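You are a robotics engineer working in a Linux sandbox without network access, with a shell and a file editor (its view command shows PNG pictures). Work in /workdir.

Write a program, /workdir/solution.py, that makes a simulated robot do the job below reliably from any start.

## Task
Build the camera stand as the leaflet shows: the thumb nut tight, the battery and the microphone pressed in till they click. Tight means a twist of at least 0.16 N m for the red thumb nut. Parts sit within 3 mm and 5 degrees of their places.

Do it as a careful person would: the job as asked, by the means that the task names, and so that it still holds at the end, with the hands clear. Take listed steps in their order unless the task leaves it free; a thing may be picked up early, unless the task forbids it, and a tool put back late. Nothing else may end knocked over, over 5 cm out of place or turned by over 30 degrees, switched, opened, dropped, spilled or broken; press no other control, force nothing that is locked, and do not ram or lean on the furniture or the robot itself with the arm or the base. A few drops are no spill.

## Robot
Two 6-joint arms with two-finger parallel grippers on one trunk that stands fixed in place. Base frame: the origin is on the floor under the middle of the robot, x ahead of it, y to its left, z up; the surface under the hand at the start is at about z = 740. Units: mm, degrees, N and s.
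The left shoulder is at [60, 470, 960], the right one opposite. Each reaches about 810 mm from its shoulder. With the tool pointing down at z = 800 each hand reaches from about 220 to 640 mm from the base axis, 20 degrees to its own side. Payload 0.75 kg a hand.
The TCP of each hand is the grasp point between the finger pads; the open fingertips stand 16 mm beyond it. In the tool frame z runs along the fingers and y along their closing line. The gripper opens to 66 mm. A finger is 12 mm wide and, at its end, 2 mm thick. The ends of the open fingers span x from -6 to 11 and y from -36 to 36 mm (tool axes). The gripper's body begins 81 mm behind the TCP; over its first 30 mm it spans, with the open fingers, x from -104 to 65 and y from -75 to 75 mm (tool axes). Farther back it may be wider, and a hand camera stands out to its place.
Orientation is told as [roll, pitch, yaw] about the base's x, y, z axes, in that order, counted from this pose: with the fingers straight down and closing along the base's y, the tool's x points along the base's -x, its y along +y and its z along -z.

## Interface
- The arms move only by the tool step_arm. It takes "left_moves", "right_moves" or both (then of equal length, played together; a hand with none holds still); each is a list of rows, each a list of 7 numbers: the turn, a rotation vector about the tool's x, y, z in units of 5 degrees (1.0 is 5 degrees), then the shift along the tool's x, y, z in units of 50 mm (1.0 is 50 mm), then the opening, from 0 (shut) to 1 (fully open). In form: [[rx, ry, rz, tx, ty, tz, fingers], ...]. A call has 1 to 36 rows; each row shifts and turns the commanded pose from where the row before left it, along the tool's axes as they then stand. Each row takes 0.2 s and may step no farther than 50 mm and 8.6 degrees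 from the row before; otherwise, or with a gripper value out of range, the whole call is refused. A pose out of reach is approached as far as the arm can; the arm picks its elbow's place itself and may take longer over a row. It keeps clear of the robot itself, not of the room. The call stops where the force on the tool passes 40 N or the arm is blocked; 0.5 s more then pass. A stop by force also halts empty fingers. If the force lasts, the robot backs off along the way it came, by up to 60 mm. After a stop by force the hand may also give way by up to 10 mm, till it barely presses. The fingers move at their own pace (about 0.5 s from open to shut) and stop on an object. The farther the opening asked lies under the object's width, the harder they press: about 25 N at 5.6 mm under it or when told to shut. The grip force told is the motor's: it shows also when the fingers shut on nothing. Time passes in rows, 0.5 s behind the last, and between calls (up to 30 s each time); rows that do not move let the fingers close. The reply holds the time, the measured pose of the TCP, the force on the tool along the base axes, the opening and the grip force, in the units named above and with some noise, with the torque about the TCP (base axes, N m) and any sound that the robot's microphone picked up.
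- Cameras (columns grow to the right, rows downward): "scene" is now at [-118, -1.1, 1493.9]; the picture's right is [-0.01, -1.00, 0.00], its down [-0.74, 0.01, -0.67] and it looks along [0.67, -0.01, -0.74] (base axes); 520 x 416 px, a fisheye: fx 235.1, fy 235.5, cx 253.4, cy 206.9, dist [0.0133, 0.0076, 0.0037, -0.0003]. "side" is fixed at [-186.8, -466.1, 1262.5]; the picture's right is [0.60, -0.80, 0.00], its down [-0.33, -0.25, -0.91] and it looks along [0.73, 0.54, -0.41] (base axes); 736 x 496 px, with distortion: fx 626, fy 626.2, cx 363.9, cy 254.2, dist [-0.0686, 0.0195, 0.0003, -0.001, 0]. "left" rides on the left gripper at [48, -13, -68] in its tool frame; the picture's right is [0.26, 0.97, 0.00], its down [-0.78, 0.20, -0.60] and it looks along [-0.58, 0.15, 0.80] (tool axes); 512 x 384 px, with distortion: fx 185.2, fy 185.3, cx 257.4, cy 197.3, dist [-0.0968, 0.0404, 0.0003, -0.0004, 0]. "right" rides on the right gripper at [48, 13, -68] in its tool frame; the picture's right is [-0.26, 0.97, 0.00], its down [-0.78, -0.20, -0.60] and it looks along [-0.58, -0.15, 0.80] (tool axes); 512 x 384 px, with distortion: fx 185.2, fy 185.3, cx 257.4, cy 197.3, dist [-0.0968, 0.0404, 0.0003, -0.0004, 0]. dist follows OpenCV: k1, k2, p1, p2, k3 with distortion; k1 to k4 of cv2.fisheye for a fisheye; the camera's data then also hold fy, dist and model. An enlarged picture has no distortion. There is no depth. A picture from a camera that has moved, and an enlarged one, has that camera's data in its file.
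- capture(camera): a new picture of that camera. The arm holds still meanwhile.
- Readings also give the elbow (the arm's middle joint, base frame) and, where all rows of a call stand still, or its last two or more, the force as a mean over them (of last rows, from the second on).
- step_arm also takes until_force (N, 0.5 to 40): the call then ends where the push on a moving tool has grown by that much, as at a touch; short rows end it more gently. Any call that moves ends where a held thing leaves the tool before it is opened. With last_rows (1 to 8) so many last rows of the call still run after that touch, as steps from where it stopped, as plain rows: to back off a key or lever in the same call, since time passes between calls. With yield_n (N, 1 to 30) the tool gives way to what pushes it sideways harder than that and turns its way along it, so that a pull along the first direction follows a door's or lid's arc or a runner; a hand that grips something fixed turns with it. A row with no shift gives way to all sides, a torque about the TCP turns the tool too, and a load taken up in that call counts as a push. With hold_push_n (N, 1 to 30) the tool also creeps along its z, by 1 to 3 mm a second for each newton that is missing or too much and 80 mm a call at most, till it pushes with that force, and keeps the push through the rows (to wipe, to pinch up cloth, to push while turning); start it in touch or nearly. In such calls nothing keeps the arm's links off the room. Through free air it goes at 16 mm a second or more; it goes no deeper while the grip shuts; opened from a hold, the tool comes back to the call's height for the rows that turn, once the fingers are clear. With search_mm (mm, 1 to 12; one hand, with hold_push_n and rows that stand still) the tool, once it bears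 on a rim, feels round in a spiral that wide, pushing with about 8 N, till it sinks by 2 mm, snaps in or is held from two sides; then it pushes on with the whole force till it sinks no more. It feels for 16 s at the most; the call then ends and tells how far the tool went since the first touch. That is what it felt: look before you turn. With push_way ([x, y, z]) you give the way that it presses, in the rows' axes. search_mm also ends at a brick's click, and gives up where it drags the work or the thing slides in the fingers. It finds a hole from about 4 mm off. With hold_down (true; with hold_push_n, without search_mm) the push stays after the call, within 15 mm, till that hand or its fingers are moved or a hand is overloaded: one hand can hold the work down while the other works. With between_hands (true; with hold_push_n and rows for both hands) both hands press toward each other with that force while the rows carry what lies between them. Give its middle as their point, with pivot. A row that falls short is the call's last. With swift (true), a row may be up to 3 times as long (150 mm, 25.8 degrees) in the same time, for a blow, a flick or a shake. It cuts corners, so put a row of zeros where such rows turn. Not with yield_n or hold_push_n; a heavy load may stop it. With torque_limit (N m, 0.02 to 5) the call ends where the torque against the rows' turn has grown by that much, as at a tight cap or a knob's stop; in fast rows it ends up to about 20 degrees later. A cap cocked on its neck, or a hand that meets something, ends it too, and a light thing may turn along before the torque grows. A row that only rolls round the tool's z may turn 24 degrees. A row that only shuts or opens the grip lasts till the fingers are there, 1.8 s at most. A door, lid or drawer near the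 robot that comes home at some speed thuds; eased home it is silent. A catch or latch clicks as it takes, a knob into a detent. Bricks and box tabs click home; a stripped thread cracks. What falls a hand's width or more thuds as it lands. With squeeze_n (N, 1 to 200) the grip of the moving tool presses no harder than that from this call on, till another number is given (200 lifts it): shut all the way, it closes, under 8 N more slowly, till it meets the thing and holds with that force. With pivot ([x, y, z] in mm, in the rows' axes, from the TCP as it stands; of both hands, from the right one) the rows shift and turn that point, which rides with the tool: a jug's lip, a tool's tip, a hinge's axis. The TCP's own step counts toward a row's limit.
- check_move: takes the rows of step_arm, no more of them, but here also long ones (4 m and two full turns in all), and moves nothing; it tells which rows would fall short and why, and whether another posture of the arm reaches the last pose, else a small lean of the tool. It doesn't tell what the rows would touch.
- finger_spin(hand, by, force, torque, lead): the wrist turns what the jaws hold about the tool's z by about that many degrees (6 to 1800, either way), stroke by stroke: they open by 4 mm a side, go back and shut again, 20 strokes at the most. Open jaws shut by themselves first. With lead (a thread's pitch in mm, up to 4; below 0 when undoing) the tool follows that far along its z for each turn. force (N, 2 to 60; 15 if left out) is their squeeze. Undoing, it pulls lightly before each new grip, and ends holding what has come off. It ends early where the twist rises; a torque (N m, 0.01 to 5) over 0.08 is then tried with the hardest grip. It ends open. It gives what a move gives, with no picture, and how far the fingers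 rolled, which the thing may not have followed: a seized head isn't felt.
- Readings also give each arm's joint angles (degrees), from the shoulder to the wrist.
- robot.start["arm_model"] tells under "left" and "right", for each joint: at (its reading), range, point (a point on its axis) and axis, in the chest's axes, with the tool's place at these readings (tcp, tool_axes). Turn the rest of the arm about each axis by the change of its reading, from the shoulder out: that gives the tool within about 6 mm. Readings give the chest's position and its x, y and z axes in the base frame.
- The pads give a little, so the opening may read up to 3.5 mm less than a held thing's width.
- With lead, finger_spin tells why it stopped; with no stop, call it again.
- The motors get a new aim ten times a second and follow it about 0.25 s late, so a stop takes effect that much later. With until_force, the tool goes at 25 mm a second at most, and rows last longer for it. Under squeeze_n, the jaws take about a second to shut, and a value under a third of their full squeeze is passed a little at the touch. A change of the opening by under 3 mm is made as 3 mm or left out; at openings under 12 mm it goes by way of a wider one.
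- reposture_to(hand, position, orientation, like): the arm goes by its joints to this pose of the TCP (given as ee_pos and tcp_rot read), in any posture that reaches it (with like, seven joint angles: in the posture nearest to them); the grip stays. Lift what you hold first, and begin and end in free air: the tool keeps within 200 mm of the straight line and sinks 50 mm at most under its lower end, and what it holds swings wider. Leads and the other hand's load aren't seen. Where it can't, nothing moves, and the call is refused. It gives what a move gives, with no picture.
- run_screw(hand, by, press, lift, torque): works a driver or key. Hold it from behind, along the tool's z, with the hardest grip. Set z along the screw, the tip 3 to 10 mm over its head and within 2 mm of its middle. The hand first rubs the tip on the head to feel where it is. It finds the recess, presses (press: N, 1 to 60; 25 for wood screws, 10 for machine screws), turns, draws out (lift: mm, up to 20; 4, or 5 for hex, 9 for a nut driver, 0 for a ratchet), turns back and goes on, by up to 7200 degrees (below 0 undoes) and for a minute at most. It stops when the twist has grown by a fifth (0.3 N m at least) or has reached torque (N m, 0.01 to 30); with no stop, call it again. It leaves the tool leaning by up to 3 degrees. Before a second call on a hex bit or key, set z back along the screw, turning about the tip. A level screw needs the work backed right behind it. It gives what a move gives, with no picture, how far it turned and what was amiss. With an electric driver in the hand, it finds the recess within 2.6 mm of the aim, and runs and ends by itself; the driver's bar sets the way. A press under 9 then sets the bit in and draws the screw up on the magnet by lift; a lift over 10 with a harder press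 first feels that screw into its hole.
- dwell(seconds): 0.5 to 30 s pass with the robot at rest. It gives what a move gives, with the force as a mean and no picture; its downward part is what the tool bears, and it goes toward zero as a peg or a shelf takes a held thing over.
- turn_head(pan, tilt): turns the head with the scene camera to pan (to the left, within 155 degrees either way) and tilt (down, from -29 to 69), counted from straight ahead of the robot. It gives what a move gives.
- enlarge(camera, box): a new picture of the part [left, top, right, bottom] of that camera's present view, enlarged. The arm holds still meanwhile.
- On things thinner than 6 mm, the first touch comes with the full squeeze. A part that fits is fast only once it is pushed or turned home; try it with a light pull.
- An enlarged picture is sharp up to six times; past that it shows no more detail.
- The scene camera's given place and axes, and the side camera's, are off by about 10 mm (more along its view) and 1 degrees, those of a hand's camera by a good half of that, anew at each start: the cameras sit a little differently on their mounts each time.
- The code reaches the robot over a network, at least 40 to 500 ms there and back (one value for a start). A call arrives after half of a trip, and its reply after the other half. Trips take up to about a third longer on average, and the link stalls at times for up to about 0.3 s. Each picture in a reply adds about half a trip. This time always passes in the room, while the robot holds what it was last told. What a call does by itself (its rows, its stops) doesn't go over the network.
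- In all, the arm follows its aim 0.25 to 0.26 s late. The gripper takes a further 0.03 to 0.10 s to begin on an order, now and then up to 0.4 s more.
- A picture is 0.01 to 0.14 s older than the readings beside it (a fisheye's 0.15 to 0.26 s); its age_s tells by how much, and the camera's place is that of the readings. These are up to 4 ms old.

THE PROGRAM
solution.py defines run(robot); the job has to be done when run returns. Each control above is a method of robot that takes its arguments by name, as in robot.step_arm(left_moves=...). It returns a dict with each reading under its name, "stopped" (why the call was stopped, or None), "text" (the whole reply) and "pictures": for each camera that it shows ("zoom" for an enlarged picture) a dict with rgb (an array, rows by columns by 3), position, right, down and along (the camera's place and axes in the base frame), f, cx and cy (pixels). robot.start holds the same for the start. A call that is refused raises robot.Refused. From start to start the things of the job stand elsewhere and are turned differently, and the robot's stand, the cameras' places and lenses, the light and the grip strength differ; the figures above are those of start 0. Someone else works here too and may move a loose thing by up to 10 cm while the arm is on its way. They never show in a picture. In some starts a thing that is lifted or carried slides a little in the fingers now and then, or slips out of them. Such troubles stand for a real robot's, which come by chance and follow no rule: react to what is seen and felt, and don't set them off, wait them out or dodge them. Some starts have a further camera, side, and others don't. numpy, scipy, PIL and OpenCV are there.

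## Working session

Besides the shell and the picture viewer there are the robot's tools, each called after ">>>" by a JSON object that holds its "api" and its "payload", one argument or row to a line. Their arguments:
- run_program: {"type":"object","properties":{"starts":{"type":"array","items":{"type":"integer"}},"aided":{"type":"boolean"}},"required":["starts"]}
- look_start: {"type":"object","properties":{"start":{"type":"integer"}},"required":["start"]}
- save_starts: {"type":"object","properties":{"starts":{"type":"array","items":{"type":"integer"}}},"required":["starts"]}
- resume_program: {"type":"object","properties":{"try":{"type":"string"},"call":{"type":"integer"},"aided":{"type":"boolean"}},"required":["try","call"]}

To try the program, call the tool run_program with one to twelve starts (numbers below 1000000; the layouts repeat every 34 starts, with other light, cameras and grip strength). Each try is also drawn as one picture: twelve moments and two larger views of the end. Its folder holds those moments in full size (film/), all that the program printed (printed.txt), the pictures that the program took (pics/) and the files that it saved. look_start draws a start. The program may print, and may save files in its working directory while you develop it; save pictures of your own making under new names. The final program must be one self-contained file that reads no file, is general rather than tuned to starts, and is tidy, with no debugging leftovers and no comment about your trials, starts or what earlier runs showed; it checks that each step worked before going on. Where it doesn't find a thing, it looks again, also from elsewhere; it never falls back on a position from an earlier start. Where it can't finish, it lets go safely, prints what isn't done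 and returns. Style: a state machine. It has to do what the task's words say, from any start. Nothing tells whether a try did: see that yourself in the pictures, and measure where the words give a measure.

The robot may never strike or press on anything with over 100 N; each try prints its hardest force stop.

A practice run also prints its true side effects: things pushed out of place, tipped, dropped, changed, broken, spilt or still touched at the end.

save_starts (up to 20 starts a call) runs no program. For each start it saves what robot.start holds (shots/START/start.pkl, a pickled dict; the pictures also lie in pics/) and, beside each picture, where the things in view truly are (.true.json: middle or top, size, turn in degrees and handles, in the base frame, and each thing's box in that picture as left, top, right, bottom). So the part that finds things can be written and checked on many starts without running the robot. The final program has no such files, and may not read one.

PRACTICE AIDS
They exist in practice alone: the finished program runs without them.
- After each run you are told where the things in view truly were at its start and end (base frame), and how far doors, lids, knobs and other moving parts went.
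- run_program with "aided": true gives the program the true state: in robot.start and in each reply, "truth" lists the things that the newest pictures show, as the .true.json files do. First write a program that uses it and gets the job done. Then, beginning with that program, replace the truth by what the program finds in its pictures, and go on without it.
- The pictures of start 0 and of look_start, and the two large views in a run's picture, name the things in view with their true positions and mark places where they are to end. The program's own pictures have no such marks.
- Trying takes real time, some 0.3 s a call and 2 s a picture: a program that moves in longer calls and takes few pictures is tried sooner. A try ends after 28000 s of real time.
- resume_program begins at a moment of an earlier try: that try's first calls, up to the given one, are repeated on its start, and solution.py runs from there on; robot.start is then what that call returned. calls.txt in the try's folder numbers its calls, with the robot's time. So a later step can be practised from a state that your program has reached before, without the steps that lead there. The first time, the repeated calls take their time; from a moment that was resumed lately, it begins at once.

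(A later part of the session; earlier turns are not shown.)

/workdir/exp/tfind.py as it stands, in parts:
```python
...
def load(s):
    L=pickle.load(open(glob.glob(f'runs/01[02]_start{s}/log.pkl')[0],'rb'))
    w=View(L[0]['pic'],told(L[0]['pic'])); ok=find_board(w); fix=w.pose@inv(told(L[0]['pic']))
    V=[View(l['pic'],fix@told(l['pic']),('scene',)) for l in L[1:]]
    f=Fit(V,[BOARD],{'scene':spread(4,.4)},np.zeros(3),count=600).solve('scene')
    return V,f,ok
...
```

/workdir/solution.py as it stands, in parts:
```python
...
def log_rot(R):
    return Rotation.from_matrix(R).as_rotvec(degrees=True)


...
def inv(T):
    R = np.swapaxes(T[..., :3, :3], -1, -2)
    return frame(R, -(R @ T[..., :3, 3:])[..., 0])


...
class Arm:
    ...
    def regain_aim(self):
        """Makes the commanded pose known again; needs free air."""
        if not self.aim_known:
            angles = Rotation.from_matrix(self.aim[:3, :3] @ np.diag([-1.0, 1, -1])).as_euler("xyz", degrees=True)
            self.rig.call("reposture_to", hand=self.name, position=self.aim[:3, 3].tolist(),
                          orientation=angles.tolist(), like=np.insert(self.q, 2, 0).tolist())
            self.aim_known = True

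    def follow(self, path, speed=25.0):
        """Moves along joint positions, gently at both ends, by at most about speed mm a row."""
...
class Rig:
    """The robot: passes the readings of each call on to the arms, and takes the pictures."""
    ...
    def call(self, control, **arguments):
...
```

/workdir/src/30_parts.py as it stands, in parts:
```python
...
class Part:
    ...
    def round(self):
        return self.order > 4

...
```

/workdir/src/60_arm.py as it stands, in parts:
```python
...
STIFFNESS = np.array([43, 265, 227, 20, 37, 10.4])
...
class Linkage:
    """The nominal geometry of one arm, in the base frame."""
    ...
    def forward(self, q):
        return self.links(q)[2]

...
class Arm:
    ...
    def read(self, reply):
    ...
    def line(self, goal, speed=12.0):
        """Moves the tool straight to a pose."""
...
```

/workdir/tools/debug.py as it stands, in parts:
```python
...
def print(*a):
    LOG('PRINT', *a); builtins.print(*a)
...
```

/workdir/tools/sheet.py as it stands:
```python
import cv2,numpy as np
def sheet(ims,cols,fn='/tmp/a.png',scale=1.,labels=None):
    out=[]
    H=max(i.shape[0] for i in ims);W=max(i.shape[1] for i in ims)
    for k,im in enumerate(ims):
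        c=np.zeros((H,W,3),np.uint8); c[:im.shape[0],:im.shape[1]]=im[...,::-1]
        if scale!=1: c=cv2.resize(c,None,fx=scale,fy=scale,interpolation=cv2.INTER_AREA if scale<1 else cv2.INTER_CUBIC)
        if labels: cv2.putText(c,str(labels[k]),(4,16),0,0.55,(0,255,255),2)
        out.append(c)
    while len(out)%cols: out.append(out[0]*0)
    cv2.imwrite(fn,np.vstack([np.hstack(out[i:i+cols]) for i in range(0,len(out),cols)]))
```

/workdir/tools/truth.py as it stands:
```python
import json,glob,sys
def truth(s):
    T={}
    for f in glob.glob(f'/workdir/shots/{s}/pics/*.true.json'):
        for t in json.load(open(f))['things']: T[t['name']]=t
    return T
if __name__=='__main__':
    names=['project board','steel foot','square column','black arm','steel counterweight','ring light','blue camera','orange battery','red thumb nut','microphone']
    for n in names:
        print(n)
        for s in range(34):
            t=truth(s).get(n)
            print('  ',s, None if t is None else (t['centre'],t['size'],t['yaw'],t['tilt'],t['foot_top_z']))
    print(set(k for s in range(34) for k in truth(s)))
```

```bash
cd /workdir && cat tools/debug.py tools/debug_cfg.py tools/dev.py exp/e9.py
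```

```text
# ================= development wrapper (not part of the final program)
import time, pickle, traceback, os, builtins
np.set_printoptions(precision=2, suppress=True, linewidth=200)
_L = open('log.txt', 'w'); _J = {}; _N = [0]; _T0 = time.time()
def LOG(*a):
    j = _J.get('j'); t = j.rig.reply['time_s'] if j else 0
    builtins.print('%6.1f %4.0f' % (t, time.time() - _T0), *a, file=_L, flush=True)
def print(*a):
    LOG('PRINT', *a); builtins.print(*a)
def _overlay(v, bodies):
    im = (255 * (v.rgb / 255.) ** 0.7).astype(np.uint8)
    e = cv2.morphologyEx(v.hidden, cv2.MORPH_GRADIENT, np.ones((2, 2), np.uint8)); im[e > 0] = (0, 255, 255)
    for b in bodies:
        o = Outline(v, b, bodies, np.zeros(3), 5000)
        for u in o.uv: im[int(round(u[1])), int(round(u[0]))] = (255, 0, 255) if b.fitted else (255, 255, 0)
    return im
def _sheet(views, bodies, tag):
    ims = [_overlay(v, bodies) for v in views]; H = max(i.shape[0] for i in ims)
    im = np.hstack([np.pad(i, ((0, H - i.shape[0]), (0, 0), (0, 0))) for i in ims])
    _N[0] += 1; os.makedirs('o', exist_ok=True); cv2.imwrite('o/%03d_%s.jpg' % (_N[0], tag), im[..., ::-1], [1, 92]); return _N[0]
def _name(b):
    for p in _J['j'].kit.values():
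        if p.mesh is b.mesh: return p.name[:4]
    return 'brd' if b is BOARD else '?'
def _pose(T): return '%s t%.1f y%.0f' % (T[:3, 3].round(1), angle_between(T[:3, 2], UP), np.degrees(np.arctan2(T[1, 0], T[0, 0])))
_solve = Fit.solve
def solve(self, *s):
    r = _solve(self, *s)
    if 'hand' in self.slots:
        n = _sheet(self.views, self.bodies, 'fit')
        LOG('  fit#%d' % n, ' '.join('%s%s' % (k, self.x[v].round(1)) for k, v in self.slots.items() if np.abs(self.x[v]).max() > .15),
            ' '.join('%s %.2f/%.0f' % (_name(b), *self.matched(b)) for b in self.bodies if self.matched(b)[1]))
    return r
Fit.solve = solve
_weigh = weigh; _IN = [0]
def weigh(part, pose, views, others, *a, **k):
    r = _weigh(part, pose, views, others, *a, **k)
    if not _IN[0]:
        n = _sheet(views, [Body(part.mesh, r[1])] + others, 'weigh') if views[0].nodes == ('hand',) else 0
        LOG('  weigh#%d' % n, part.name, '%.2f' % r[0], _pose(r[1]), 'moved %.1f %.1f' % gap(pose, part.nearest_twin(r[1], pose)))
    return r
_find = find
def find(part, views, others, *a, **k):
    _IN[0] = 1; r = _find(part, views, others, *a, **k); _IN[0] = 0
    LOG('  find', part.name, '%.2f' % r[0], None if r[1] is None else _pose(r[1])); return r
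_call = Rig.call
def call(self, control, **k):
    r = _call(self, control, **k)
    extra = [l for l in r['text'].split('\n') if not l.startswith(('left', 'right', 'time_s', 'chest', 'head'))]
    if extra or r['stopped']: LOG('    !', control, r['stopped'], extra)
    _J['n'] = _J.get('n', 0) + 1
    return r
Rig.call = call
_settle = Arm.settle
def settle(self, goal, within=0.5):
    n = _J.get('n', 0); e0 = twist_between(self.pose, goal, goal[:3, 3]); _settle(self, goal, within)
    LOG('  settle', self.name[0], 'from', e0.round(1), 'to', twist_between(self.pose, goal, goal[:3, 3]).round(1), 'calls', _J['n'] - n, 'w', self.width)
Arm.settle = settle
def _trace(name):
    f = getattr(Job, name)
    def g(self, target, *a, **k):
        arm = self.move.arm; c = arm.command
        def command(*b, **kk):
            c(*b, **kk); D = inv(target) @ arm.pose @ self.grip
            LOG('    ' + name, a, D[:3, 3].round(1), log_rot(D[:3, :3]).round(1), 'F', arm.force, 'M', arm.torque, 'w', arm.width)
        arm.command = command
        try: return f(self, target, *a, **k)
        finally: del arm.command
    setattr(Job, name, g)
for _n in TRACE: _trace(_n)
_look = Job.look_at_held
def look_at_held(self, *a, **k):
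    r = _look(self, *a, **k); p = self.part; held = self.move.arm.pose @ self.grip
    D = inv(p.nearest_twin(self.seat(p), held) if self.move.final else self.move.target) @ held
    LOG('  held: off', D[:3, 3].round(1), log_rot(D[:3, :3]).round(1), 'grip', twist_between(inv(self.move.grasp), self.grip, PINCH).round(1), 'w', self.move.arm.width); return r
Job.look_at_held = look_at_held
class _Stop(Exception): pass
def _state(name):
    f = getattr(Job, name)
    def g(self):
        if name == 'plan' and (STOP_AT == self.part.name or self.tries[self.part.name] >= MAX_TRIES): raise _Stop()
        LOG('==', name, self.part.name if self.part else '', 'call', _J.get('n')); r = f(self)
        if name == 'plan' and self.move:
            m = self.move; A, B = self.part.pose @ m.grasp, m.target @ m.grasp
            LOG('  move', m.arm.name, 'w', m.width, 'final' if m.final else 'RELAY ' + _pose(m.target), 'tilts %.0f %.0f' % (angle_between(A[:3, 2], -UP), angle_between(B[:3, 2], -UP)), m.arm.joints(A).round(), m.arm.joints(B).round())
        if name == 'calibrate':
            for a in self.arms: LOG('  mount', twist_between(np.eye(4), a.mount_error, a.camera[:3, 3]), 'errors', a.calibration.errors.round(1))
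        return r
    setattr(Job, name, g)
for _n in STATES: _state(_n)
_tv = Job.table_views
def table_views(self, *a):
    v = _tv(self, *a); _J['views'] = v; return v
Job.table_views = table_views
_sv = Job.survey
def survey(self):
    r = _sv(self); LOG('  survey#%d' % _sheet(_J['views'], list(self.bodies().values()), 'survey')); return r
Job.survey = survey
def run(robot):
    j = _J['j'] = Job(robot)
    try: j.run()
    except _Stop: pass
    except Exception: LOG(traceback.format_exc()); builtins.print(traceback.format_exc()[-700:])
    LOG('END', {p.name: _pose(p.pose) for p in j.kit.values() if p.pose is not None}, 'base', inv(j.rig.base)[:3, 3])
    builtins.print('seated', [p.name[:4] for p in j.kit.values() if p.seated], 'tries', list(j.tries.values()), 'real %.0f' % (time.time() - _T0))
TRACE = ('lower', 'push')
STATES = ('start', 'calibrate', 'survey', 'plan', 'reach', 'grasp', 'carry', 'lay', 'fit', 'fasten', 'recover', 'finish')
import sys,glob,pickle,json,time,os
sys.path.insert(0,'/workdir/tools')
from sheet import sheet
from truth import truth
for _f in sorted(glob.glob('/workdir/src/*.py')): exec(compile(open(_f).read(),_f,'exec'))
np.set_printoptions(precision=2,suppress=True,linewidth=170)
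def told(p):
    R=np.c_[p['right'],p['down'],p['along']]; U,_,V=np.linalg.svd(R); return frame(U@V,p['position'])
def pinhole(p):
    if 'dist' not in p: return p
    K=np.array([[p['f'],0,p['cx']-.5],[0,p['fy'],p['cy']-.5],[0,0,1]]); N=K.copy(); N[0,0]=N[1,1]=175
    h,w=p['rgb'].shape[:2]
    m=cv2.initUndistortRectifyMap(K,np.array(p['dist']),None,N,(w,h),cv2.CV_32FC1)
    q=dict(p); q['rgb']=cv2.remap(p['rgb'],*m,cv2.INTER_CUBIC); q['f']=175; q.pop('dist'); return q
def overlay(v,bodies,gamma=0.6,scale=1,col=(255,0,255),crop=None):
    im=(255*(v.rgb/255.)**gamma).astype(np.uint8)
    e=cv2.morphologyEx(v.hidden,cv2.MORPH_GRADIENT,np.ones((2,2),np.uint8)); im[e>0]=(0,255,255)
    if scale!=1: im=cv2.resize(im,None,fx=scale,fy=scale,interpolation=cv2.INTER_CUBIC)
    for b in bodies:
        o=Outline(v,b,bodies,np.zeros(3),5000)
        for u in (o.uv+.5)*scale-.5:
            im[int(round(u[1])),int(round(u[0]))]=col
    return im
import pickle
def run(robot):
    rig=Rig(robot); a=rig.arms[0]; D=[]; a.regain_aim(); rng=np.random.default_rng(0)
    q=np.array([45.,35,62,-15,65,45]); a.follow(np.linspace(a.q,q,20))
    def cmd(aim,tag,n=1):
        a.command([aim]*n); D.append((tag,aim.copy(),a.q.copy(),a.force,a.torque,rig.reply['time_s']))
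    base=q+a.lead(q); cmd(base,'base'); cmd(base,'base'); 
    for j,step,n in ((0,.04,20),(1,.08,22),(2,.06,20),(4,.06,20),(5,.08,12)):
        for k in list(range(1,n+1))+list(range(n-1,-1,-2)):
            cmd(base+np.eye(6)[j]*step*k,'j%d'%j)
        cmd(base,'back')
    for k in range(10):
        t=base+rng.uniform(-1.5,1.5,6)
        for i in range(3): cmd(t,'rep%d'%i)
    pickle.dump(D,open('log.pkl','wb'))
```

```bash
cd /workdir && cat > exp/an9.py <<'E'
exec(open('tools/dev.py').read())
D=pickle.load(open('runs/015_start0/log.pkl','rb'))
L=Linkage(-1)
b=D[1][1]; q0=D[1][2]
for i,(tag,aim,q,F,M,t) in enumerate(D):
    if i<2 or (tag in('j0','j4') and i%2==0) or tag=='back' or tag.startswith('rep'):
        print(tag,(aim-b).round(2),(q-q0).round(2),(aim-q).round(2),'%.1f'%t)
E
python3 exp/an9.py; ls runs/015_start0; head -c 1500 runs/015_start0/calls.txt
```

```text
base [0. 0. 0. 0. 0. 0.] [ 0.    0.    0.01 -0.   -0.02  0.  ] [ 0.04 -1.28 -0.5   0.16 -0.06 -0.04] 6.4
base [0. 0. 0. 0. 0. 0.] [0. 0. 0. 0. 0. 0.] [ 0.04 -1.28 -0.49  0.16 -0.07 -0.04] 7.4
j0 [0.04 0.   0.   0.   0.   0.  ] [0. 0. 0. 0. 0. 0.] [ 0.08 -1.28 -0.49  0.16 -0.07 -0.04] 8.5
j0 [0.12 0.   0.   0.   0.   0.  ] [ 0.14 -0.04  0.08 -0.09 -0.1   0.08] [ 0.02 -1.24 -0.57  0.26  0.03 -0.12] 10.6
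j0 [0.2 0.  0.  0.  0.  0. ] [ 0.26 -0.08  0.12 -0.06 -0.13  0.17] [-0.02 -1.2  -0.6   0.22  0.06 -0.21] 12.7
j0 [0.28 0.   0.   0.   0.   0.  ] [ 0.3  -0.03  0.    0.43 -0.07 -0.27] [ 0.01 -1.25 -0.49 -0.26 -0.    0.23] 14.9
j0 [0.36 0.   0.   0.   0.   0.  ] [ 0.31 -0.05  0.03  0.42 -0.08 -0.26] [ 0.09 -1.24 -0.52 -0.26  0.01  0.22] 17.0
j0 [0.44 0.   0.   0.   0.   0.  ] [ 0.28 -0.1   0.11  0.51 -0.18 -0.32] [ 0.2  -1.18 -0.6  -0.35  0.11  0.28] 19.1
j0 [0.52 0.   0.   0.   0.   0.  ] [ 0.3  -0.11  0.08  0.51 -0.15 -0.31] [ 0.26 -1.17 -0.57 -0.34  0.07  0.27] 21.2
j0 [0.6 0.  0.  0.  0.  0. ] [ 0.41 -0.19  0.14  0.47 -0.1  -0.2 ] [ 0.23 -1.1  -0.63 -0.31  0.03  0.16] 23.4
j0 [0.68 0.   0.   0.   0.   0.  ] [ 0.42 -0.16  0.04  0.48 -0.02 -0.2 ] [ 0.29 -1.12 -0.53 -0.31 -0.05  0.16] 25.4
j0 [0.76 0.   0.   0.   0.   0.  ] [ 0.53 -0.13  0.03  0.39 -0.11 -0.16] [ 0.27 -1.16 -0.52 -0.23  0.04  0.12] 27.6
j0 [0.76 0.   0.   0.   0.   0.  ] [ 0.7  -0.15  0.07  0.24 -0.14 -0.12] [ 0.09 -1.13 -0.56 -0.08  0.07  0.08] 29.7
j0 [0.6 0.  0.  0.  0.  0. ] [ 0.66 -0.19  0.24  0.28 -0.3  -0.24] [-0.02 -1.09 -0.72 -0.11  0.22  0.2 ] 31.8
j0 [0.44 0.   0.   0.   0.   0.  ] [ 0.61 -0.24  0.15  0.23  0.03 -0.29] [-0.13 -1.05 -0.64 -0.07 -0.1   0.25] 33.9
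j0 [0.28 0.   0.   0.   0.   0.  ] [ 0.48 -0.25  0.03  0.22  0.18 -0.26] [-0.16 -1.03 -0.52 -0.06 -0.25  0.22] 36.0
j0 [0.12 0.   0.   0.   0.   0.  ] [ 0.32 -0.21 -0.1   0.25  0.25 -0.35] [-0.16 -1.07 -0.39 -0.09 -0.33  0.31] 38.1
back [0. 0. 0. 0. 0. 0.] [ 0.14 -0.24  0.27  0.34 -0.35 -0.  ] [-0.11 -1.04 -0.76 -0.18  0.28 -0.03] 40.2
back [0. 0. 0. 0. 0. 0.] [-0.03  0.51 -0.17  0.22  0.29 -0.3 ] [ 0.06 -1.79 -0.32 -0.06 -0.36  0.26] 76.6
back [0. 0. 0. 0. 0. 0.] [-0.07 -0.04  0.08  0.36  0.2  -0.28] [ 0.1  -1.24 -0.57 -0.2  -0.27  0.24] 109.5
j4 [0.   0.   0.   0.   0.06 0.  ] [-0.09 -0.09  0.09  0.45  0.16 -0.35] [ 0.12 -1.19 -0.58 -0.29 -0.18  0.31] 110.5
j4 [0.   0.   0.   0.   0.18 0.  ] [-0.09 -0.07 -0.04  0.46  0.27 -0.38] [ 0.12 -1.21 -0.45 -0.3  -0.16  0.34] 112.6
j4 [0.  0.  0.  0.  0.3 0. ] [-0.07 -0.08 -0.05  0.38  0.23 -0.34] [ 0.11 -1.2  -0.43 -0.22  0.    0.3 ] 114.8
j4 [0.   0.   0.   0.   0.42 0.  ] [-0.1  -0.14  0.01  0.47  0.14 -0.4 ] [ 0.14 -1.14 -0.5  -0.31  0.21  0.37] 116.9
j4 [0.   0.   0.   0.   0.54 0.  ] [-0.08 -0.1  -0.11  0.55  0.59 -0.43] [ 0.12 -1.18 -0.38 -0.39 -0.12  0.39] 119.0
j4 [0.   0.   0.   0.   0.66 0.  ] [-0.06 -0.13 -0.09  0.47  0.53 -0.38] [ 0.09 -1.15 -0.39 -0.3   0.06  0.34] 121.2
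j4 [0.   0.   0.   0.   0.78 0.  ] [-0.05 -0.1  -0.19  0.44  0.62 -0.29] [ 0.09 -1.18 -0.3  -0.28  0.09  0.25] 123.3
j4 [0.  0.  0.  0.  0.9 0. ] [-0.09 -0.11 -0.22  0.61  0.79 -0.4 ] [ 0.13 -1.17 -0.27 -0.45  0.03  0.36] 125.4
j4 [0.   0.   0.   0.   1.02 0.  ] [-0.07 -0.17 -0.14  0.53  0.71 -0.34] [ 0.11 -1.11 -0.34 -0.36  0.23  0.3 ] 127.5
j4 [0.   0.   0.   0.   1.14 0.  ] [-0.12 -0.17 -0.37  0.49  1.41 -0.42] [ 0.16 -1.11 -0.11 -0.33 -0.34  0.38] 129.6
j4 [0.   0.   0.   0.   1.14 0.  ] [-0.12 -0.14 -0.46  0.49  1.47 -0.44] [ 0.16 -1.14 -0.02 -0.33 -0.4   0.4 ] 131.7
j4 [0.  0.  0.  0.  0.9 0. ] [-0.09 -0.15 -0.62  0.19  1.5  -0.33] [ 0.12 -1.14  0.14 -0.03 -0.67  0.29] 133.9
j4 [0.   0.   0.   0.   0.66 0.  ] [-0.12 -0.14 -0.69  0.29  1.48 -0.41] [ 0.15 -1.14  0.2  -0.13 -0.89  0.37] 136.0
j4 [0.   0.   0.   0.   0.42 0.  ] [-0.07 -0.14 -0.66  0.21  0.95 -0.15] [ 0.1  -1.15  0.17 -0.05 -0.6   0.11] 138.1
j4 [0.   0.   0.   0.   0.18 0.  ] [-0.07 -0.11 -0.75  0.21  1.   -0.17] [ 0.1  -1.17  0.26 -0.05 -0.9   0.13] 140.2
back [0. 0. 0. 0. 0. 0.] [-0.03 -0.13 -0.91  0.29  1.   -0.39] [ 0.06 -1.15  0.42 -0.13 -1.07  0.35] 142.3
back [0. 0. 0. 0. 0. 0.] [-0.07 -0.15 -0.79  0.66  0.54 -0.28] [ 0.11 -1.13  0.3  -0.5  -0.61  0.25] 162.8
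rep0 [ 0.41 -0.69 -1.38 -1.45  0.94  1.24] [ 0.15 -0.13 -1.62 -0.78  1.16  0.46] [ 0.29 -1.85 -0.24 -0.5  -0.29  0.74] 163.9
rep1 [ 0.41 -0.69 -1.38 -1.45  0.94  1.24] [ 0.18 -0.09 -1.82 -0.77  1.32  0.44] [ 0.27 -1.89 -0.04 -0.52 -0.45  0.76] 165.1
rep2 [ 0.41 -0.69 -1.38 -1.45  0.94  1.24] [ 0.18 -0.19 -1.69 -0.78  1.15  0.45] [ 0.27 -1.78 -0.17 -0.51 -0.28  0.75] 166.1
rep0 [ 0.32  0.69  0.13  1.31  0.95 -1.49] [ 0.17 -0.08 -0.99  1.8   1.27 -1.98] [ 0.18 -0.51  0.63 -0.33 -0.4   0.45] 167.2
rep1 [ 0.32  0.69  0.13  1.31  0.95 -1.49] [ 0.13 -0.1  -0.83  2.03  1.2  -2.07] [ 0.22 -0.49  0.47 -0.56 -0.33  0.54] 168.3
rep2 [ 0.32  0.69  0.13  1.31  0.95 -1.49] [ 0.16 -0.07 -0.82  1.94  1.24 -2.  ] [ 0.19 -0.52  0.46 -0.47 -0.37  0.47] 169.3
rep0 [ 1.07 -1.4   0.69 -0.97  1.09  0.12] [ 0.85 -0.17 -0.47 -0.29  1.67 -0.53] [ 0.26 -2.52  0.67 -0.52 -0.65  0.62] 170.3
rep1 [ 1.07 -1.4   0.69 -0.97  1.09  0.12] [ 0.84 -0.23 -0.43 -0.29  1.68 -0.55] [ 0.27 -2.46  0.63 -0.52 -0.66  0.63] 171.4
rep2 [ 1.07 -1.4   0.69 -0.97  1.09  0.12] [ 0.85 -0.29 -0.31 -0.3   1.64 -0.51] [ 0.25 -2.39  0.51 -0.51 -0.62  0.6 ] 172.5
rep0 [-0.6  -0.23 -1.42 -1.13  0.51  0.44] [-0.63 -0.35 -1.65 -0.78  1.14  0.04] [ 0.07 -1.17 -0.26 -0.19 -0.7   0.36] 173.5
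rep1 [-0.6  -0.23 -1.42 -1.13  0.51  0.44] [-0.63 -0.35 -1.66 -0.81  1.05  0.13] [ 0.07 -1.16 -0.24 -0.15 -0.61  0.27] 174.6
rep2 [-0.6  -0.23 -1.42 -1.13  0.51  0.44] [-0.63 -0.32 -1.75 -0.8   1.11  0.12] [ 0.07 -1.19 -0.15 -0.16 -0.67  0.29] 175.6
rep0 [ 0.35 -0.35  1.49  1.44  0.56  0.45] [ 0.3  -0.25  0.25  1.57  1.06  0.25] [ 0.08 -1.38  0.75  0.03 -0.58  0.17] 176.7
rep1 [ 0.35 -0.35  1.49  1.44  0.56  0.45] [ 0.32 -0.27  0.35  1.64  1.06  0.26] [ 0.06 -1.37  0.65 -0.03 -0.57  0.16] 177.7
rep2 [ 0.35 -0.35  1.49  1.44  0.56  0.45] [ 0.32 -0.25  0.32  1.64  1.07  0.26] [ 0.06 -1.38  0.68 -0.03 -0.59  0.15] 178.8
rep0 [ 0.57 -0.33 -1.09  0.66  0.08 -0.57] [ 0.31 -0.32 -1.39  1.32  0.8  -1.02] [ 0.29 -1.29 -0.19 -0.5  -0.79  0.41] 179.8
rep1 [ 0.57 -0.33 -1.09  0.66  0.08 -0.57] [ 0.31 -0.32 -1.45  1.33  0.7  -1.04] [ 0.29 -1.3  -0.14 -0.51 -0.7   0.43] 180.9
rep2 [ 0.57 -0.33 -1.09  0.66  0.08 -0.57] [ 0.32 -0.31 -1.51  1.33  0.75 -1.04] [ 0.28 -1.31 -0.07 -0.51 -0.75  0.44] 182.0
rep0 [-0.04  1.17  1.3  -0.43  0.21 -0.53] [-0.05  0.34  0.37  0.26  0.86 -0.98] [ 0.04 -0.45  0.45 -0.53 -0.72  0.4 ] 183.0
rep1 [-0.04  1.17  1.3  -0.43  0.21 -0.53] [-0.07  0.31  0.63  0.08  0.77 -0.86] [ 0.06 -0.42  0.19 -0.35 -0.63  0.29] 184.1
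rep2 [-0.04  1.17  1.3  -0.43  0.21 -0.53] [-0.07  0.3   0.7   0.08  0.71 -0.86] [ 0.07 -0.42  0.11 -0.34 -0.56  0.28] 185.1
rep0 [ 0.28 -0.49 -0.33  1.17 -0.82  0.37] [ 0.08  0.37 -0.26  1.4  -0.29  0.1 ] [ 0.23 -2.13 -0.56 -0.06 -0.6   0.24] 186.2
rep1 [ 0.28 -0.49 -0.33  1.17 -0.82  0.37] [ 0.11  0.24 -0.22  1.47 -0.41  0.06] [ 0.21 -2.01 -0.59 -0.14 -0.48  0.27] 187.3
rep2 [ 0.28 -0.49 -0.33  1.17 -0.82  0.37] [ 0.09  0.24 -0.35  1.5  -0.29  0.  ] [ 0.23 -2.01 -0.46 -0.17 -0.6   0.33] 188.4
rep0 [-1.25  1.    0.86 -0.78  1.13 -1.32] [-1.33  0.25  0.24 -0.28  1.02 -1.44] [ 0.12 -0.54  0.14 -0.34  0.04  0.08] 189.4
rep1 [-1.25  1.    0.86 -0.78  1.13 -1.32] [-1.32  0.24  0.39 -0.43  1.14 -1.43] [ 0.11 -0.52 -0.02 -0.19 -0.08  0.07] 190.5
rep2 [-1.25  1.    0.86 -0.78  1.13 -1.32] [-1.34  0.28  0.34 -0.35  1.21 -1.48] [ 0.13 -0.57  0.03 -0.27 -0.15  0.11] 191.6
rep0 [-0.49 -1.05 -0.15  0.89 -0.81 -1.34] [-0.62 -0.19 -0.03  1.16 -0.33 -1.47] [ 0.17 -2.14 -0.61 -0.1  -0.55  0.09] 192.7
rep1 [-0.49 -1.05 -0.15  0.89 -0.81 -1.34] [-0.62 -0.23 -0.19  1.23 -0.31 -1.45] [ 0.16 -2.1  -0.45 -0.17 -0.57  0.07] 193.7
rep2 [-0.49 -1.05 -0.15  0.89 -0.81 -1.34] [-0.65 -0.23 -0.29  1.33 -0.29 -1.54] [ 0.19 -2.1  -0.35 -0.28 -0.59  0.16] 194.8
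calls.txt
film
film.png
log.pkl
pics
printed.txt
solution.py
1 1.0 s reposture_to
2 5.2 s step_arm
3 6.4 s step_arm
4 7.4 s step_arm
5 8.5 s step_arm
6 9.5 s step_arm
7 10.6 s step_arm
8 11.7 s step_arm
9 12.7 s step_arm
10 13.8 s step_arm
11 14.9 s step_arm
12 15.9 s step_arm
13 17.0 s step_arm
14 18.1 s step_arm
15 19.1 s step_arm
16 20.2 s step_arm
17 21.2 s step_arm
18 22.3 s step_arm
19 23.4 s step_arm
20 24.4 s step_arm
21 25.4 s step_arm
22 26.5 s step_arm
23 27.6 s step_arm
24 28.6 s step_arm
25 29.7 s step_arm
26 30.8 s step_arm
27 31.8 s step_arm
28 32.8 s step_arm
29 33.9 s step_arm
30 35.0 s step_arm
31 36.0 s step_arm
32 37.1 s step_arm
33 38.1 s step_arm
34 39.1 s step_arm
35 40.2 s step_arm
36 41.2 s step_arm
37 42.3 s step_arm
38 43.5 s step_arm
39 44.5 s step_arm
40 45.5 s step_arm
41 46.6 s step_arm
42 47.7 s step_arm
43 48.8 s step_arm
44 49.9 s step_arm
45 51.0 s step_arm
46 52.0 s step_arm
47 53.1 s step_arm
48 54.2 s step_arm
49 55.3 s step_arm
50 56.3 s step_arm
51 57.4 s step_arm
52 58.5 s step_arm
53 59.5 s step_arm
54 60.5 s step_arm
55 61.6 s step_arm
56 62.7 s step_arm
57 63.7 s step_arm
58 64.8 s step_arm
59 65.8 s step_arm
60 67.0 s step_arm
61 68.0 s step_arm
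62 69.1 s step_arm
63 70.2 s step_arm
64 71.2 s step_arm
65 72.3 s step_arm
66 73.4 s step_arm
67 74.5 s step_arm
68 75.5 s step_arm
69 76.6 s step_arm
70 77.7 s step_arm
71 78.8 s step_arm
72 79.8 s step_arm
73 80.9 s step_arm
74 81.9 s step_arm
75 83.0 s step_arm
76 84.0 s step_arm
77 85.1 s step_arm
78 86.1 s step_arm
79 87.2 s step_arm
80 88.2 s 
```

```bash
cd /workdir && cat > exp/e10.py <<'E'
import pickle
np.set_printoptions(precision=2, suppress=True, linewidth=200)
def run(robot):
    rig=Rig(robot); a=rig.arms[0]; a.regain_aim(); out=open('log.txt','w')
    q=np.array([45.,35,62,-15,65,45]); a.follow(np.linspace(a.q,q,20))
    def rows(r): return rig.call('step_arm',left_moves=[list(map(float,x))+[1.0] for x in r])
    def probe():
        rows([[0,0,1,0,0,0],[1,0,0,0,0,0],[0,1,0,0,0,0],[0,0,0,.3,.3,-.5],[0,0,0,-.3,-.3,.5],[0,-1,0,0,0,0],[-1,0,0,0,0,0],[0,0,-1,0,0,0],[0]*6,[0]*6])
        return a.told
    def show(tag,A,B):
        D=inv(A)@B; print(tag,D[:3,3],log_rot(D[:3,:3]),file=out,flush=True)
    A=probe()
    for i in range(3): B=probe(); show('repeat',A,B); A=B
    for ax in (3,1):
        e=np.eye(6)[ax]
        for s,n,calls in ((.002,36,2),(.004,36,1),(.006,36,1),(.014,20,1),(.004,1,20),(.008,1,20),(.014,1,20),(.03,1,10)):
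            for c in range(calls): rows([e*s]*n)
            rows([-e*s*n*calls]); B=probe(); show('ax%d s%.3f n%d calls%d total %.1f'%(ax,s,n,calls,s*n*calls*(50 if ax>2 else 5)),A,B); A=B
    for c in range(20): rows([np.zeros(6)])
    B=probe(); show('still',A,B); A=B
    e=np.array([0,.012,0,.0042,0,0])
    for c in range(20): rows([e])
    rows([-e*20]); B=probe(); show('mixed',A,B); A=B
    print(robot.check_move(left_moves=[[0,0,0,0,0,0,1]])['text'],file=out)
    print(rig.reply['text'],file=out)
    print({k:v for k,v in rig.reply.items() if k not in('text','pictures')},file=out)
    out.close()
E
cat src/[0-7]*.py exp/e10.py > solution.py
```

```text
(no output)
```

>>> {"api": "run_program", "payload": {
  "starts": [0]
}}

```text
start 0: the program ran to its end; ended at 353 s after 232 calls; force stops 0; side effects: none; picture: runs/016_start0/film.png
truly, at the start (base frame, mm): square column middle [598.0, 372.0, 836.0], turned -90.0 degrees; black arm middle [521.0, 245.0, 767.0], turned 0.0 degrees; steel counterweight middle [411.0, -259.0, 761.0], turned -30.0 degrees; ring light middle [562.0, -237.0, 758.0], turned -85.0 degrees; blue camera middle [339.0, 10.0, 761.0], turned 144.0 degrees; orange battery middle [427.0, 361.0, 762.0], turned -17.0 degrees; red thumb nut middle [703.0, -186.0, 747.0], turned 23.0 degrees; microphone middle [612.0, -89.0, 761.0], turned 179.0 degrees; steel foot middle [518.0, 13.0, 771.0], turned -90.0 degrees; project board middle [523.0, 10.0, 759.0], turned -90.0 degrees
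truly, at the end (base frame, mm): square column middle [598.0, 372.0, 836.0], turned -90.0 degrees; black arm middle [521.0, 245.0, 767.0], turned 0.0 degrees; steel counterweight middle [411.0, -259.0, 761.0], turned -30.0 degrees; ring light middle [562.0, -237.0, 758.0], turned -85.0 degrees; blue camera middle [339.0, 10.0, 761.0], turned 144.0 degrees; orange battery middle [427.0, 361.0, 762.0], turned -17.0 degrees; red thumb nut middle [703.0, -186.0, 747.0], turned 23.0 degrees; microphone middle [612.0, -89.0, 761.0], turned 179.0 degrees; steel foot middle [518.0, 13.0, 771.0], turned -90.0 degrees; project board middle [523.0, 10.0, 759.0], turned -90.0 degrees; leaflet middle [858.0, 40.0, 873.0], turned -96.0 degrees
```

```bash
cd /workdir && cat runs/016_start0/log.txt
```

```text
repeat [ 0.04  0.27 -0.46] [-0.1 -0.  -0. ]
repeat [-0.83  0.46  0.02] [-0.04  0.2  -0.1 ]
repeat [ 1.16 -1.2  -0.36] [ 0.26 -0.   -0.09]
ax3 s0.002 n36 calls2 total 7.2 [-0.55  1.17  0.52] [-0.16 -0.2   0.1 ]
ax3 s0.004 n36 calls1 total 7.2 [ 0.56 -0.12  0.3 ] [-0.1  0.1 -0. ]
ax3 s0.006 n36 calls1 total 10.8 [-0.44 -0.41 -0.67] [ 0.04 -0.1   0.09]
ax3 s0.014 n20 calls1 total 14.0 [-0.88  0.2   0.71] [-0.18  0.09 -0.19]
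ax3 s0.004 n1 calls20 total 4.0 [ 0.79 -1.21 -0.96] [0.46 0.11 0.36]
ax3 s0.008 n1 calls20 total 8.0 [-0.2   1.17  0.81] [-0.34 -0.2  -0.08]
ax3 s0.014 n1 calls20 total 14.0 [ 0.06  0.19 -0.14] [ 0.02 -0.01 -0.18]
ax3 s0.030 n1 calls10 total 15.0 [-0.01 -0.31 -0.2 ] [-0.1  0.1 -0. ]
ax1 s0.002 n36 calls2 total 0.7 [ 0.15 -0.19  0.38] [ 0.2 -0.1  0. ]
ax1 s0.004 n36 calls1 total 0.7 [-0.69  1.09  0.7 ] [-0.14 -0.   -0.09]
ax1 s0.006 n36 calls1 total 1.1 [-0.05 -1.07 -1.15] [-0.    0.2  -0.01]
ax1 s0.014 n20 calls1 total 1.4 [0.68 0.59 0.45] [ 0.14 -0.2   0.1 ]
ax1 s0.004 n1 calls20 total 0.4 [ 0.86 -0.28 -0.48] [-0.04 -0.   -0.09]
ax1 s0.008 n1 calls20 total 0.8 [ 0.11 -1.    0.2 ] [0.12 0.11 0.27]
ax1 s0.014 n1 calls20 total 1.4 [-0.54  0.15  0.23] [ 0.06  0.1  -0.1 ]
ax1 s0.030 n1 calls10 total 1.5 [-0.87  1.21 -0.76] [-0.24 -0.   -0.09]
still [ 0.13 -0.49  0.4 ] [ 0.   -0.2   0.01]
mixed [0.5  0.01 0.65] [-0.04 -0.   -0.09]
every row is in reach
time_s: 352.6
left_ee_pos: [506.6, 92.7, 954.9]
left_tcp_rot: [-1.9, -23.7, -3.8]
left_force: [-7.8, 7.1, -1.2]
left_mean force: [-6.74, 7.26, -1.89]
left_torque: [-0.17, -0.12, -0.05]
left_width: 66.0
left_finger_force: 0.1
left_joint angles: [44.9, 34.8, 0.0, 61.8, -15.3, 64.7, 44.9]
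left_elbow: [216.0, 315.1, 1172.0]
right_ee_pos: [306.6, -175.2, 1060.0]
right_tcp_rot: [-0.3, 0.6, 0.2]
right_force: [-0.1, 0.0, -0.5]
right_mean force: [-0.2, 0.51, 0.14]
right_torque: [-0.04, 0.03, 0.0]
right_width: 66.0
right_finger_force: 0.1
right_joint angles: [50.0, 5.3, 0.0, 83.5, 0.3, 91.9, 49.7]
right_elbow: [116.0, -403.9, 1252.9]
left joints allow a turn about the tool's z of: [220.0, -130.0]
chest position: [0.1, -0.0, 960.0]
chest axes: [[1.0, 0.0, 0.0], [0.0, 1.0, 0.0], [0.0, 0.0, 1.0]]
head pan, tilt: [-0.7, 47.8]
{'stopped': None, 'time_s': 352.6, 'left_ee_pos': [506.6, 92.7, 954.9], 'left_tcp_rot': [-1.9, -23.7, -3.8], 'left_force': [-7.8, 7.1, -1.2], 'left_mean force': [-6.74, 7.26, -1.89], 'left_torque': [-0.17, -0.12, -0.05], 'left_width': 66.0, 'left_finger_force': 0.1, 'left_joint angles': [44.9, 34.8, 0.0, 61.8, -15.3, 64.7, 44.9], 'left_elbow': [216.0, 315.1, 1172.0], 'right_ee_pos': [306.6, -175.2, 1060.0], 'right_tcp_rot': [-0.3, 0.6, 0.2], 'right_force': [-0.1, 0.0, -0.5], 'right_mean force': [-0.2, 0.51, 0.14], 'right_torque': [-0.04, 0.03, 0.0], 'right_width': 66.0, 'right_finger_force': 0.1, 'right_joint angles': [50.0, 5.3, 0.0, 83.5, 0.3, 91.9, 49.7], 'right_elbow': [116.0, -403.9, 1252.9], "left joints allow a turn about the tool's z of": [220.0, -130.0], 'chest position': [0.1, -0.0, 960.0], 'chest axes': [[1.0, 0.0, 0.0], [0.0, 1.0, 0.0], [0.0, 0.0, 1.0]], 'head pan, tilt': [-0.7, 47.8]}
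```

```bash
cd /workdir && cat > exp/an9.py <<'E'
exec(open('tools/dev.py').read())
import matplotlib; matplotlib.use('Agg'); import matplotlib.pyplot as plt
D=pickle.load(open('runs/015_start0/log.pkl','rb'))
L=Linkage(-1)
b=D[1][1]; q0=D[1][2]
def tau(q,F,M):
    T=L.forward(q+0.01*np.r_[np.zeros((1,6)),np.eye(6)])
    v=(T[1:,:3,3]-T[0,:3,3])/np.radians(10)
    w=np.array([log_rot(t[:3,:3]@T[0,:3,:3].T) for t in T[1:]])*100
    return -(v@F+w@M)
A=np.array([d[1] for d in D]); Q=np.array([d[2] for d in D]); TA=np.array([tau(d[2],d[3],d[4]) for d in D])
E=np.degrees(TA/STIFFNESS)
f,ax=plt.subplots(6,1,figsize=(14,13))
for j in range(6):
    ax[j].plot(A[:,j]-b[j],label='aim'); ax[j].plot(Q[:,j]-q0[j],label='q'); ax[j].plot(Q[:,j]-q0[j]+E[:,j],label='q+tau/K'); ax[j].grid()
ax[0].legend(); plt.tight_layout(); plt.savefig('/tmp/a.png',dpi=80)
E
python3 exp/an9.py
```

```text
Traceback (most recent call last):
  File "/workdir/exp/an9.py", line 2, in <module>
    import matplotlib; matplotlib.use('Agg'); import matplotlib.pyplot as plt
    ^^^^^^^^^^^^^^^^^
ModuleNotFoundError: No module named 'matplotlib'
```

View /tmp/a.png

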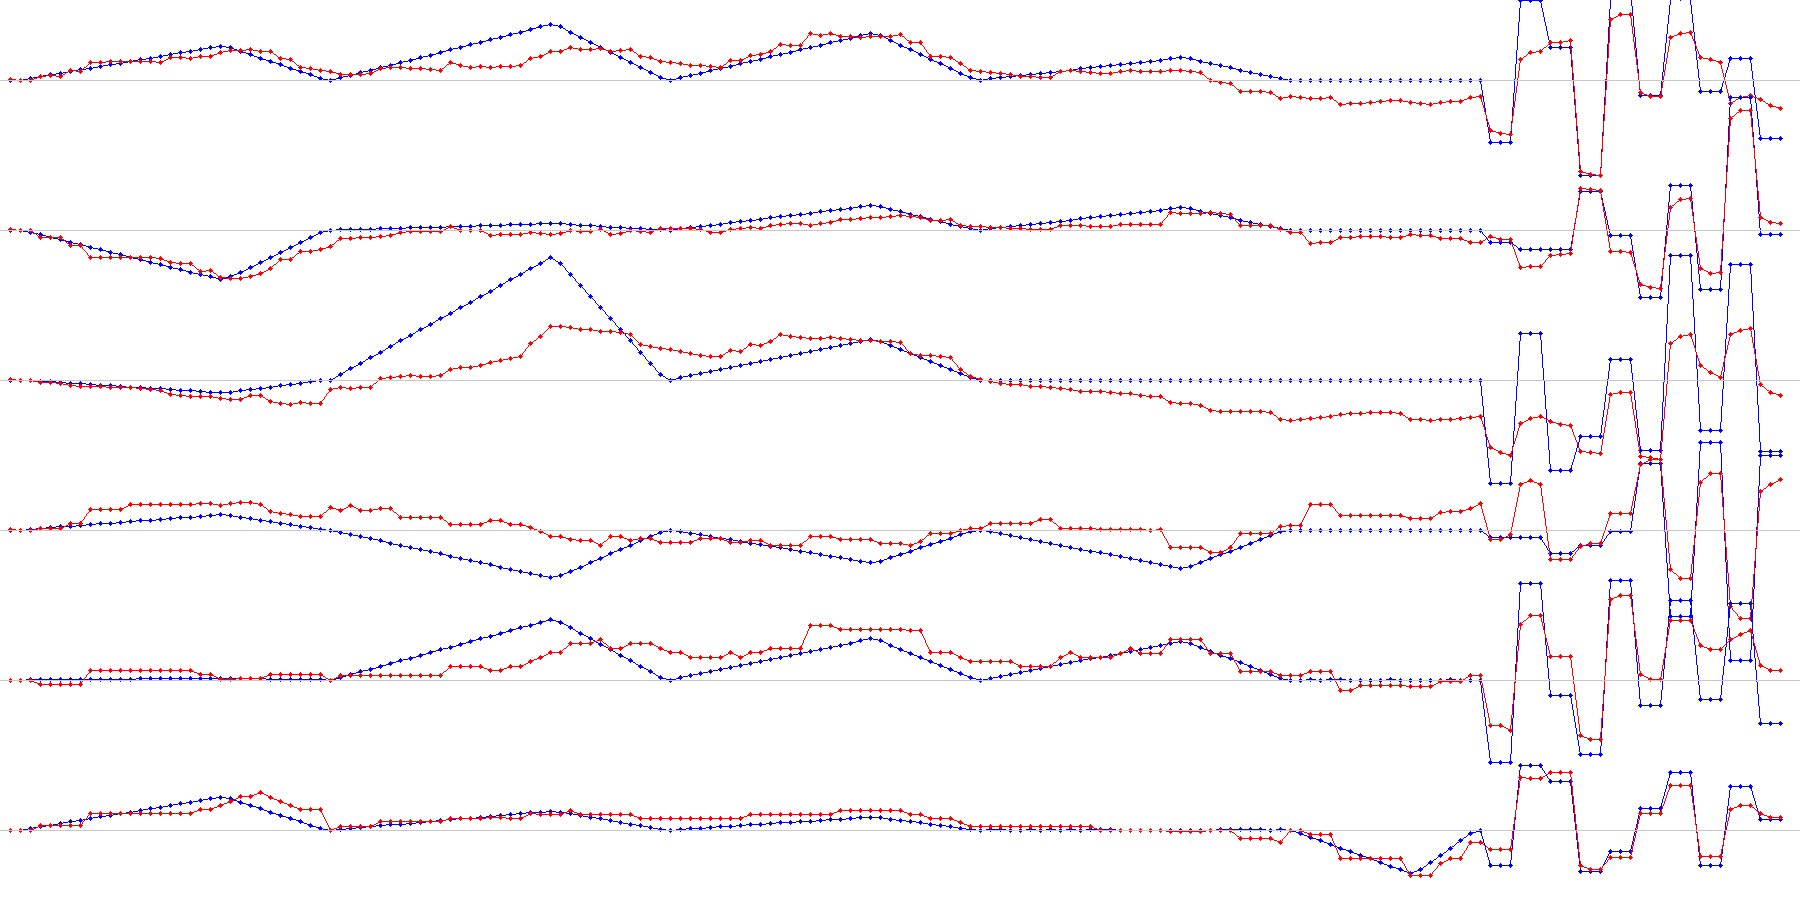

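```bash
cd /workdir && cat >> tools/dev.py <<'E'
def plot(panels,W=1400,H=170,out='/tmp/a.png'):
    ims=[]
    for series in panels:
        im=np.full((H,W,3),255,np.uint8); lo=min(np.min(s) for s in series); hi=max(np.max(s) for s in series)+1e-6
        Y=lambda v:H-8-(v-lo)/(hi-lo)*(H-16)
        cv2.line(im,(0,int(Y(0))),(W,int(Y(0))),(200,200,200)); cv2.line(im,(0,H-1),(W,H-1),(0,0,0))
        for s,c in zip(series,((220,0,0),(0,0,220),(0,150,0),(0,0,0),(200,0,200))):
            p=np.c_[np.linspace(50,W-5,len(s)),Y(np.array(s))].astype(np.int32); cv2.polylines(im,[p],False,c,1,cv2.LINE_AA)
        cv2.putText(im,'%.2f'%hi,(0,14),0,.45,(0,0,0)); cv2.putText(im,'%.2f'%lo,(0,H-6),0,.45,(0,0,0)); ims.append(im)
    cv2.imwrite(out,np.vstack(ims))
E
cat > exp/an9.py <<'E'
exec(open('tools/dev.py').read())
D=pickle.load(open('runs/015_start0/log.pkl','rb'))
L=Linkage(-1)
b=D[1][1]; q0=D[1][2]
def tau(q,F,M):
    T=L.forward(q+0.01*np.r_[np.zeros((1,6)),np.eye(6)])
    v=(T[1:,:3,3]-T[0,:3,3])/np.radians(10)
    w=np.array([log_rot(t[:3,:3]@T[0,:3,:3].T) for t in T[1:]])*100
    return -(v@F+w@M)
A=np.array([d[1] for d in D]); Q=np.array([d[2] for d in D]); TA=np.array([tau(d[2],d[3],d[4]) for d in D])
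E=np.degrees(TA/STIFFNESS)
plot([[A[:,j]-b[j],Q[:,j]-q0[j],Q[:,j]-q0[j]+E[:,j]] for j in range(6)])
E
python3 exp/an9.py
```

```text
(no output)
```

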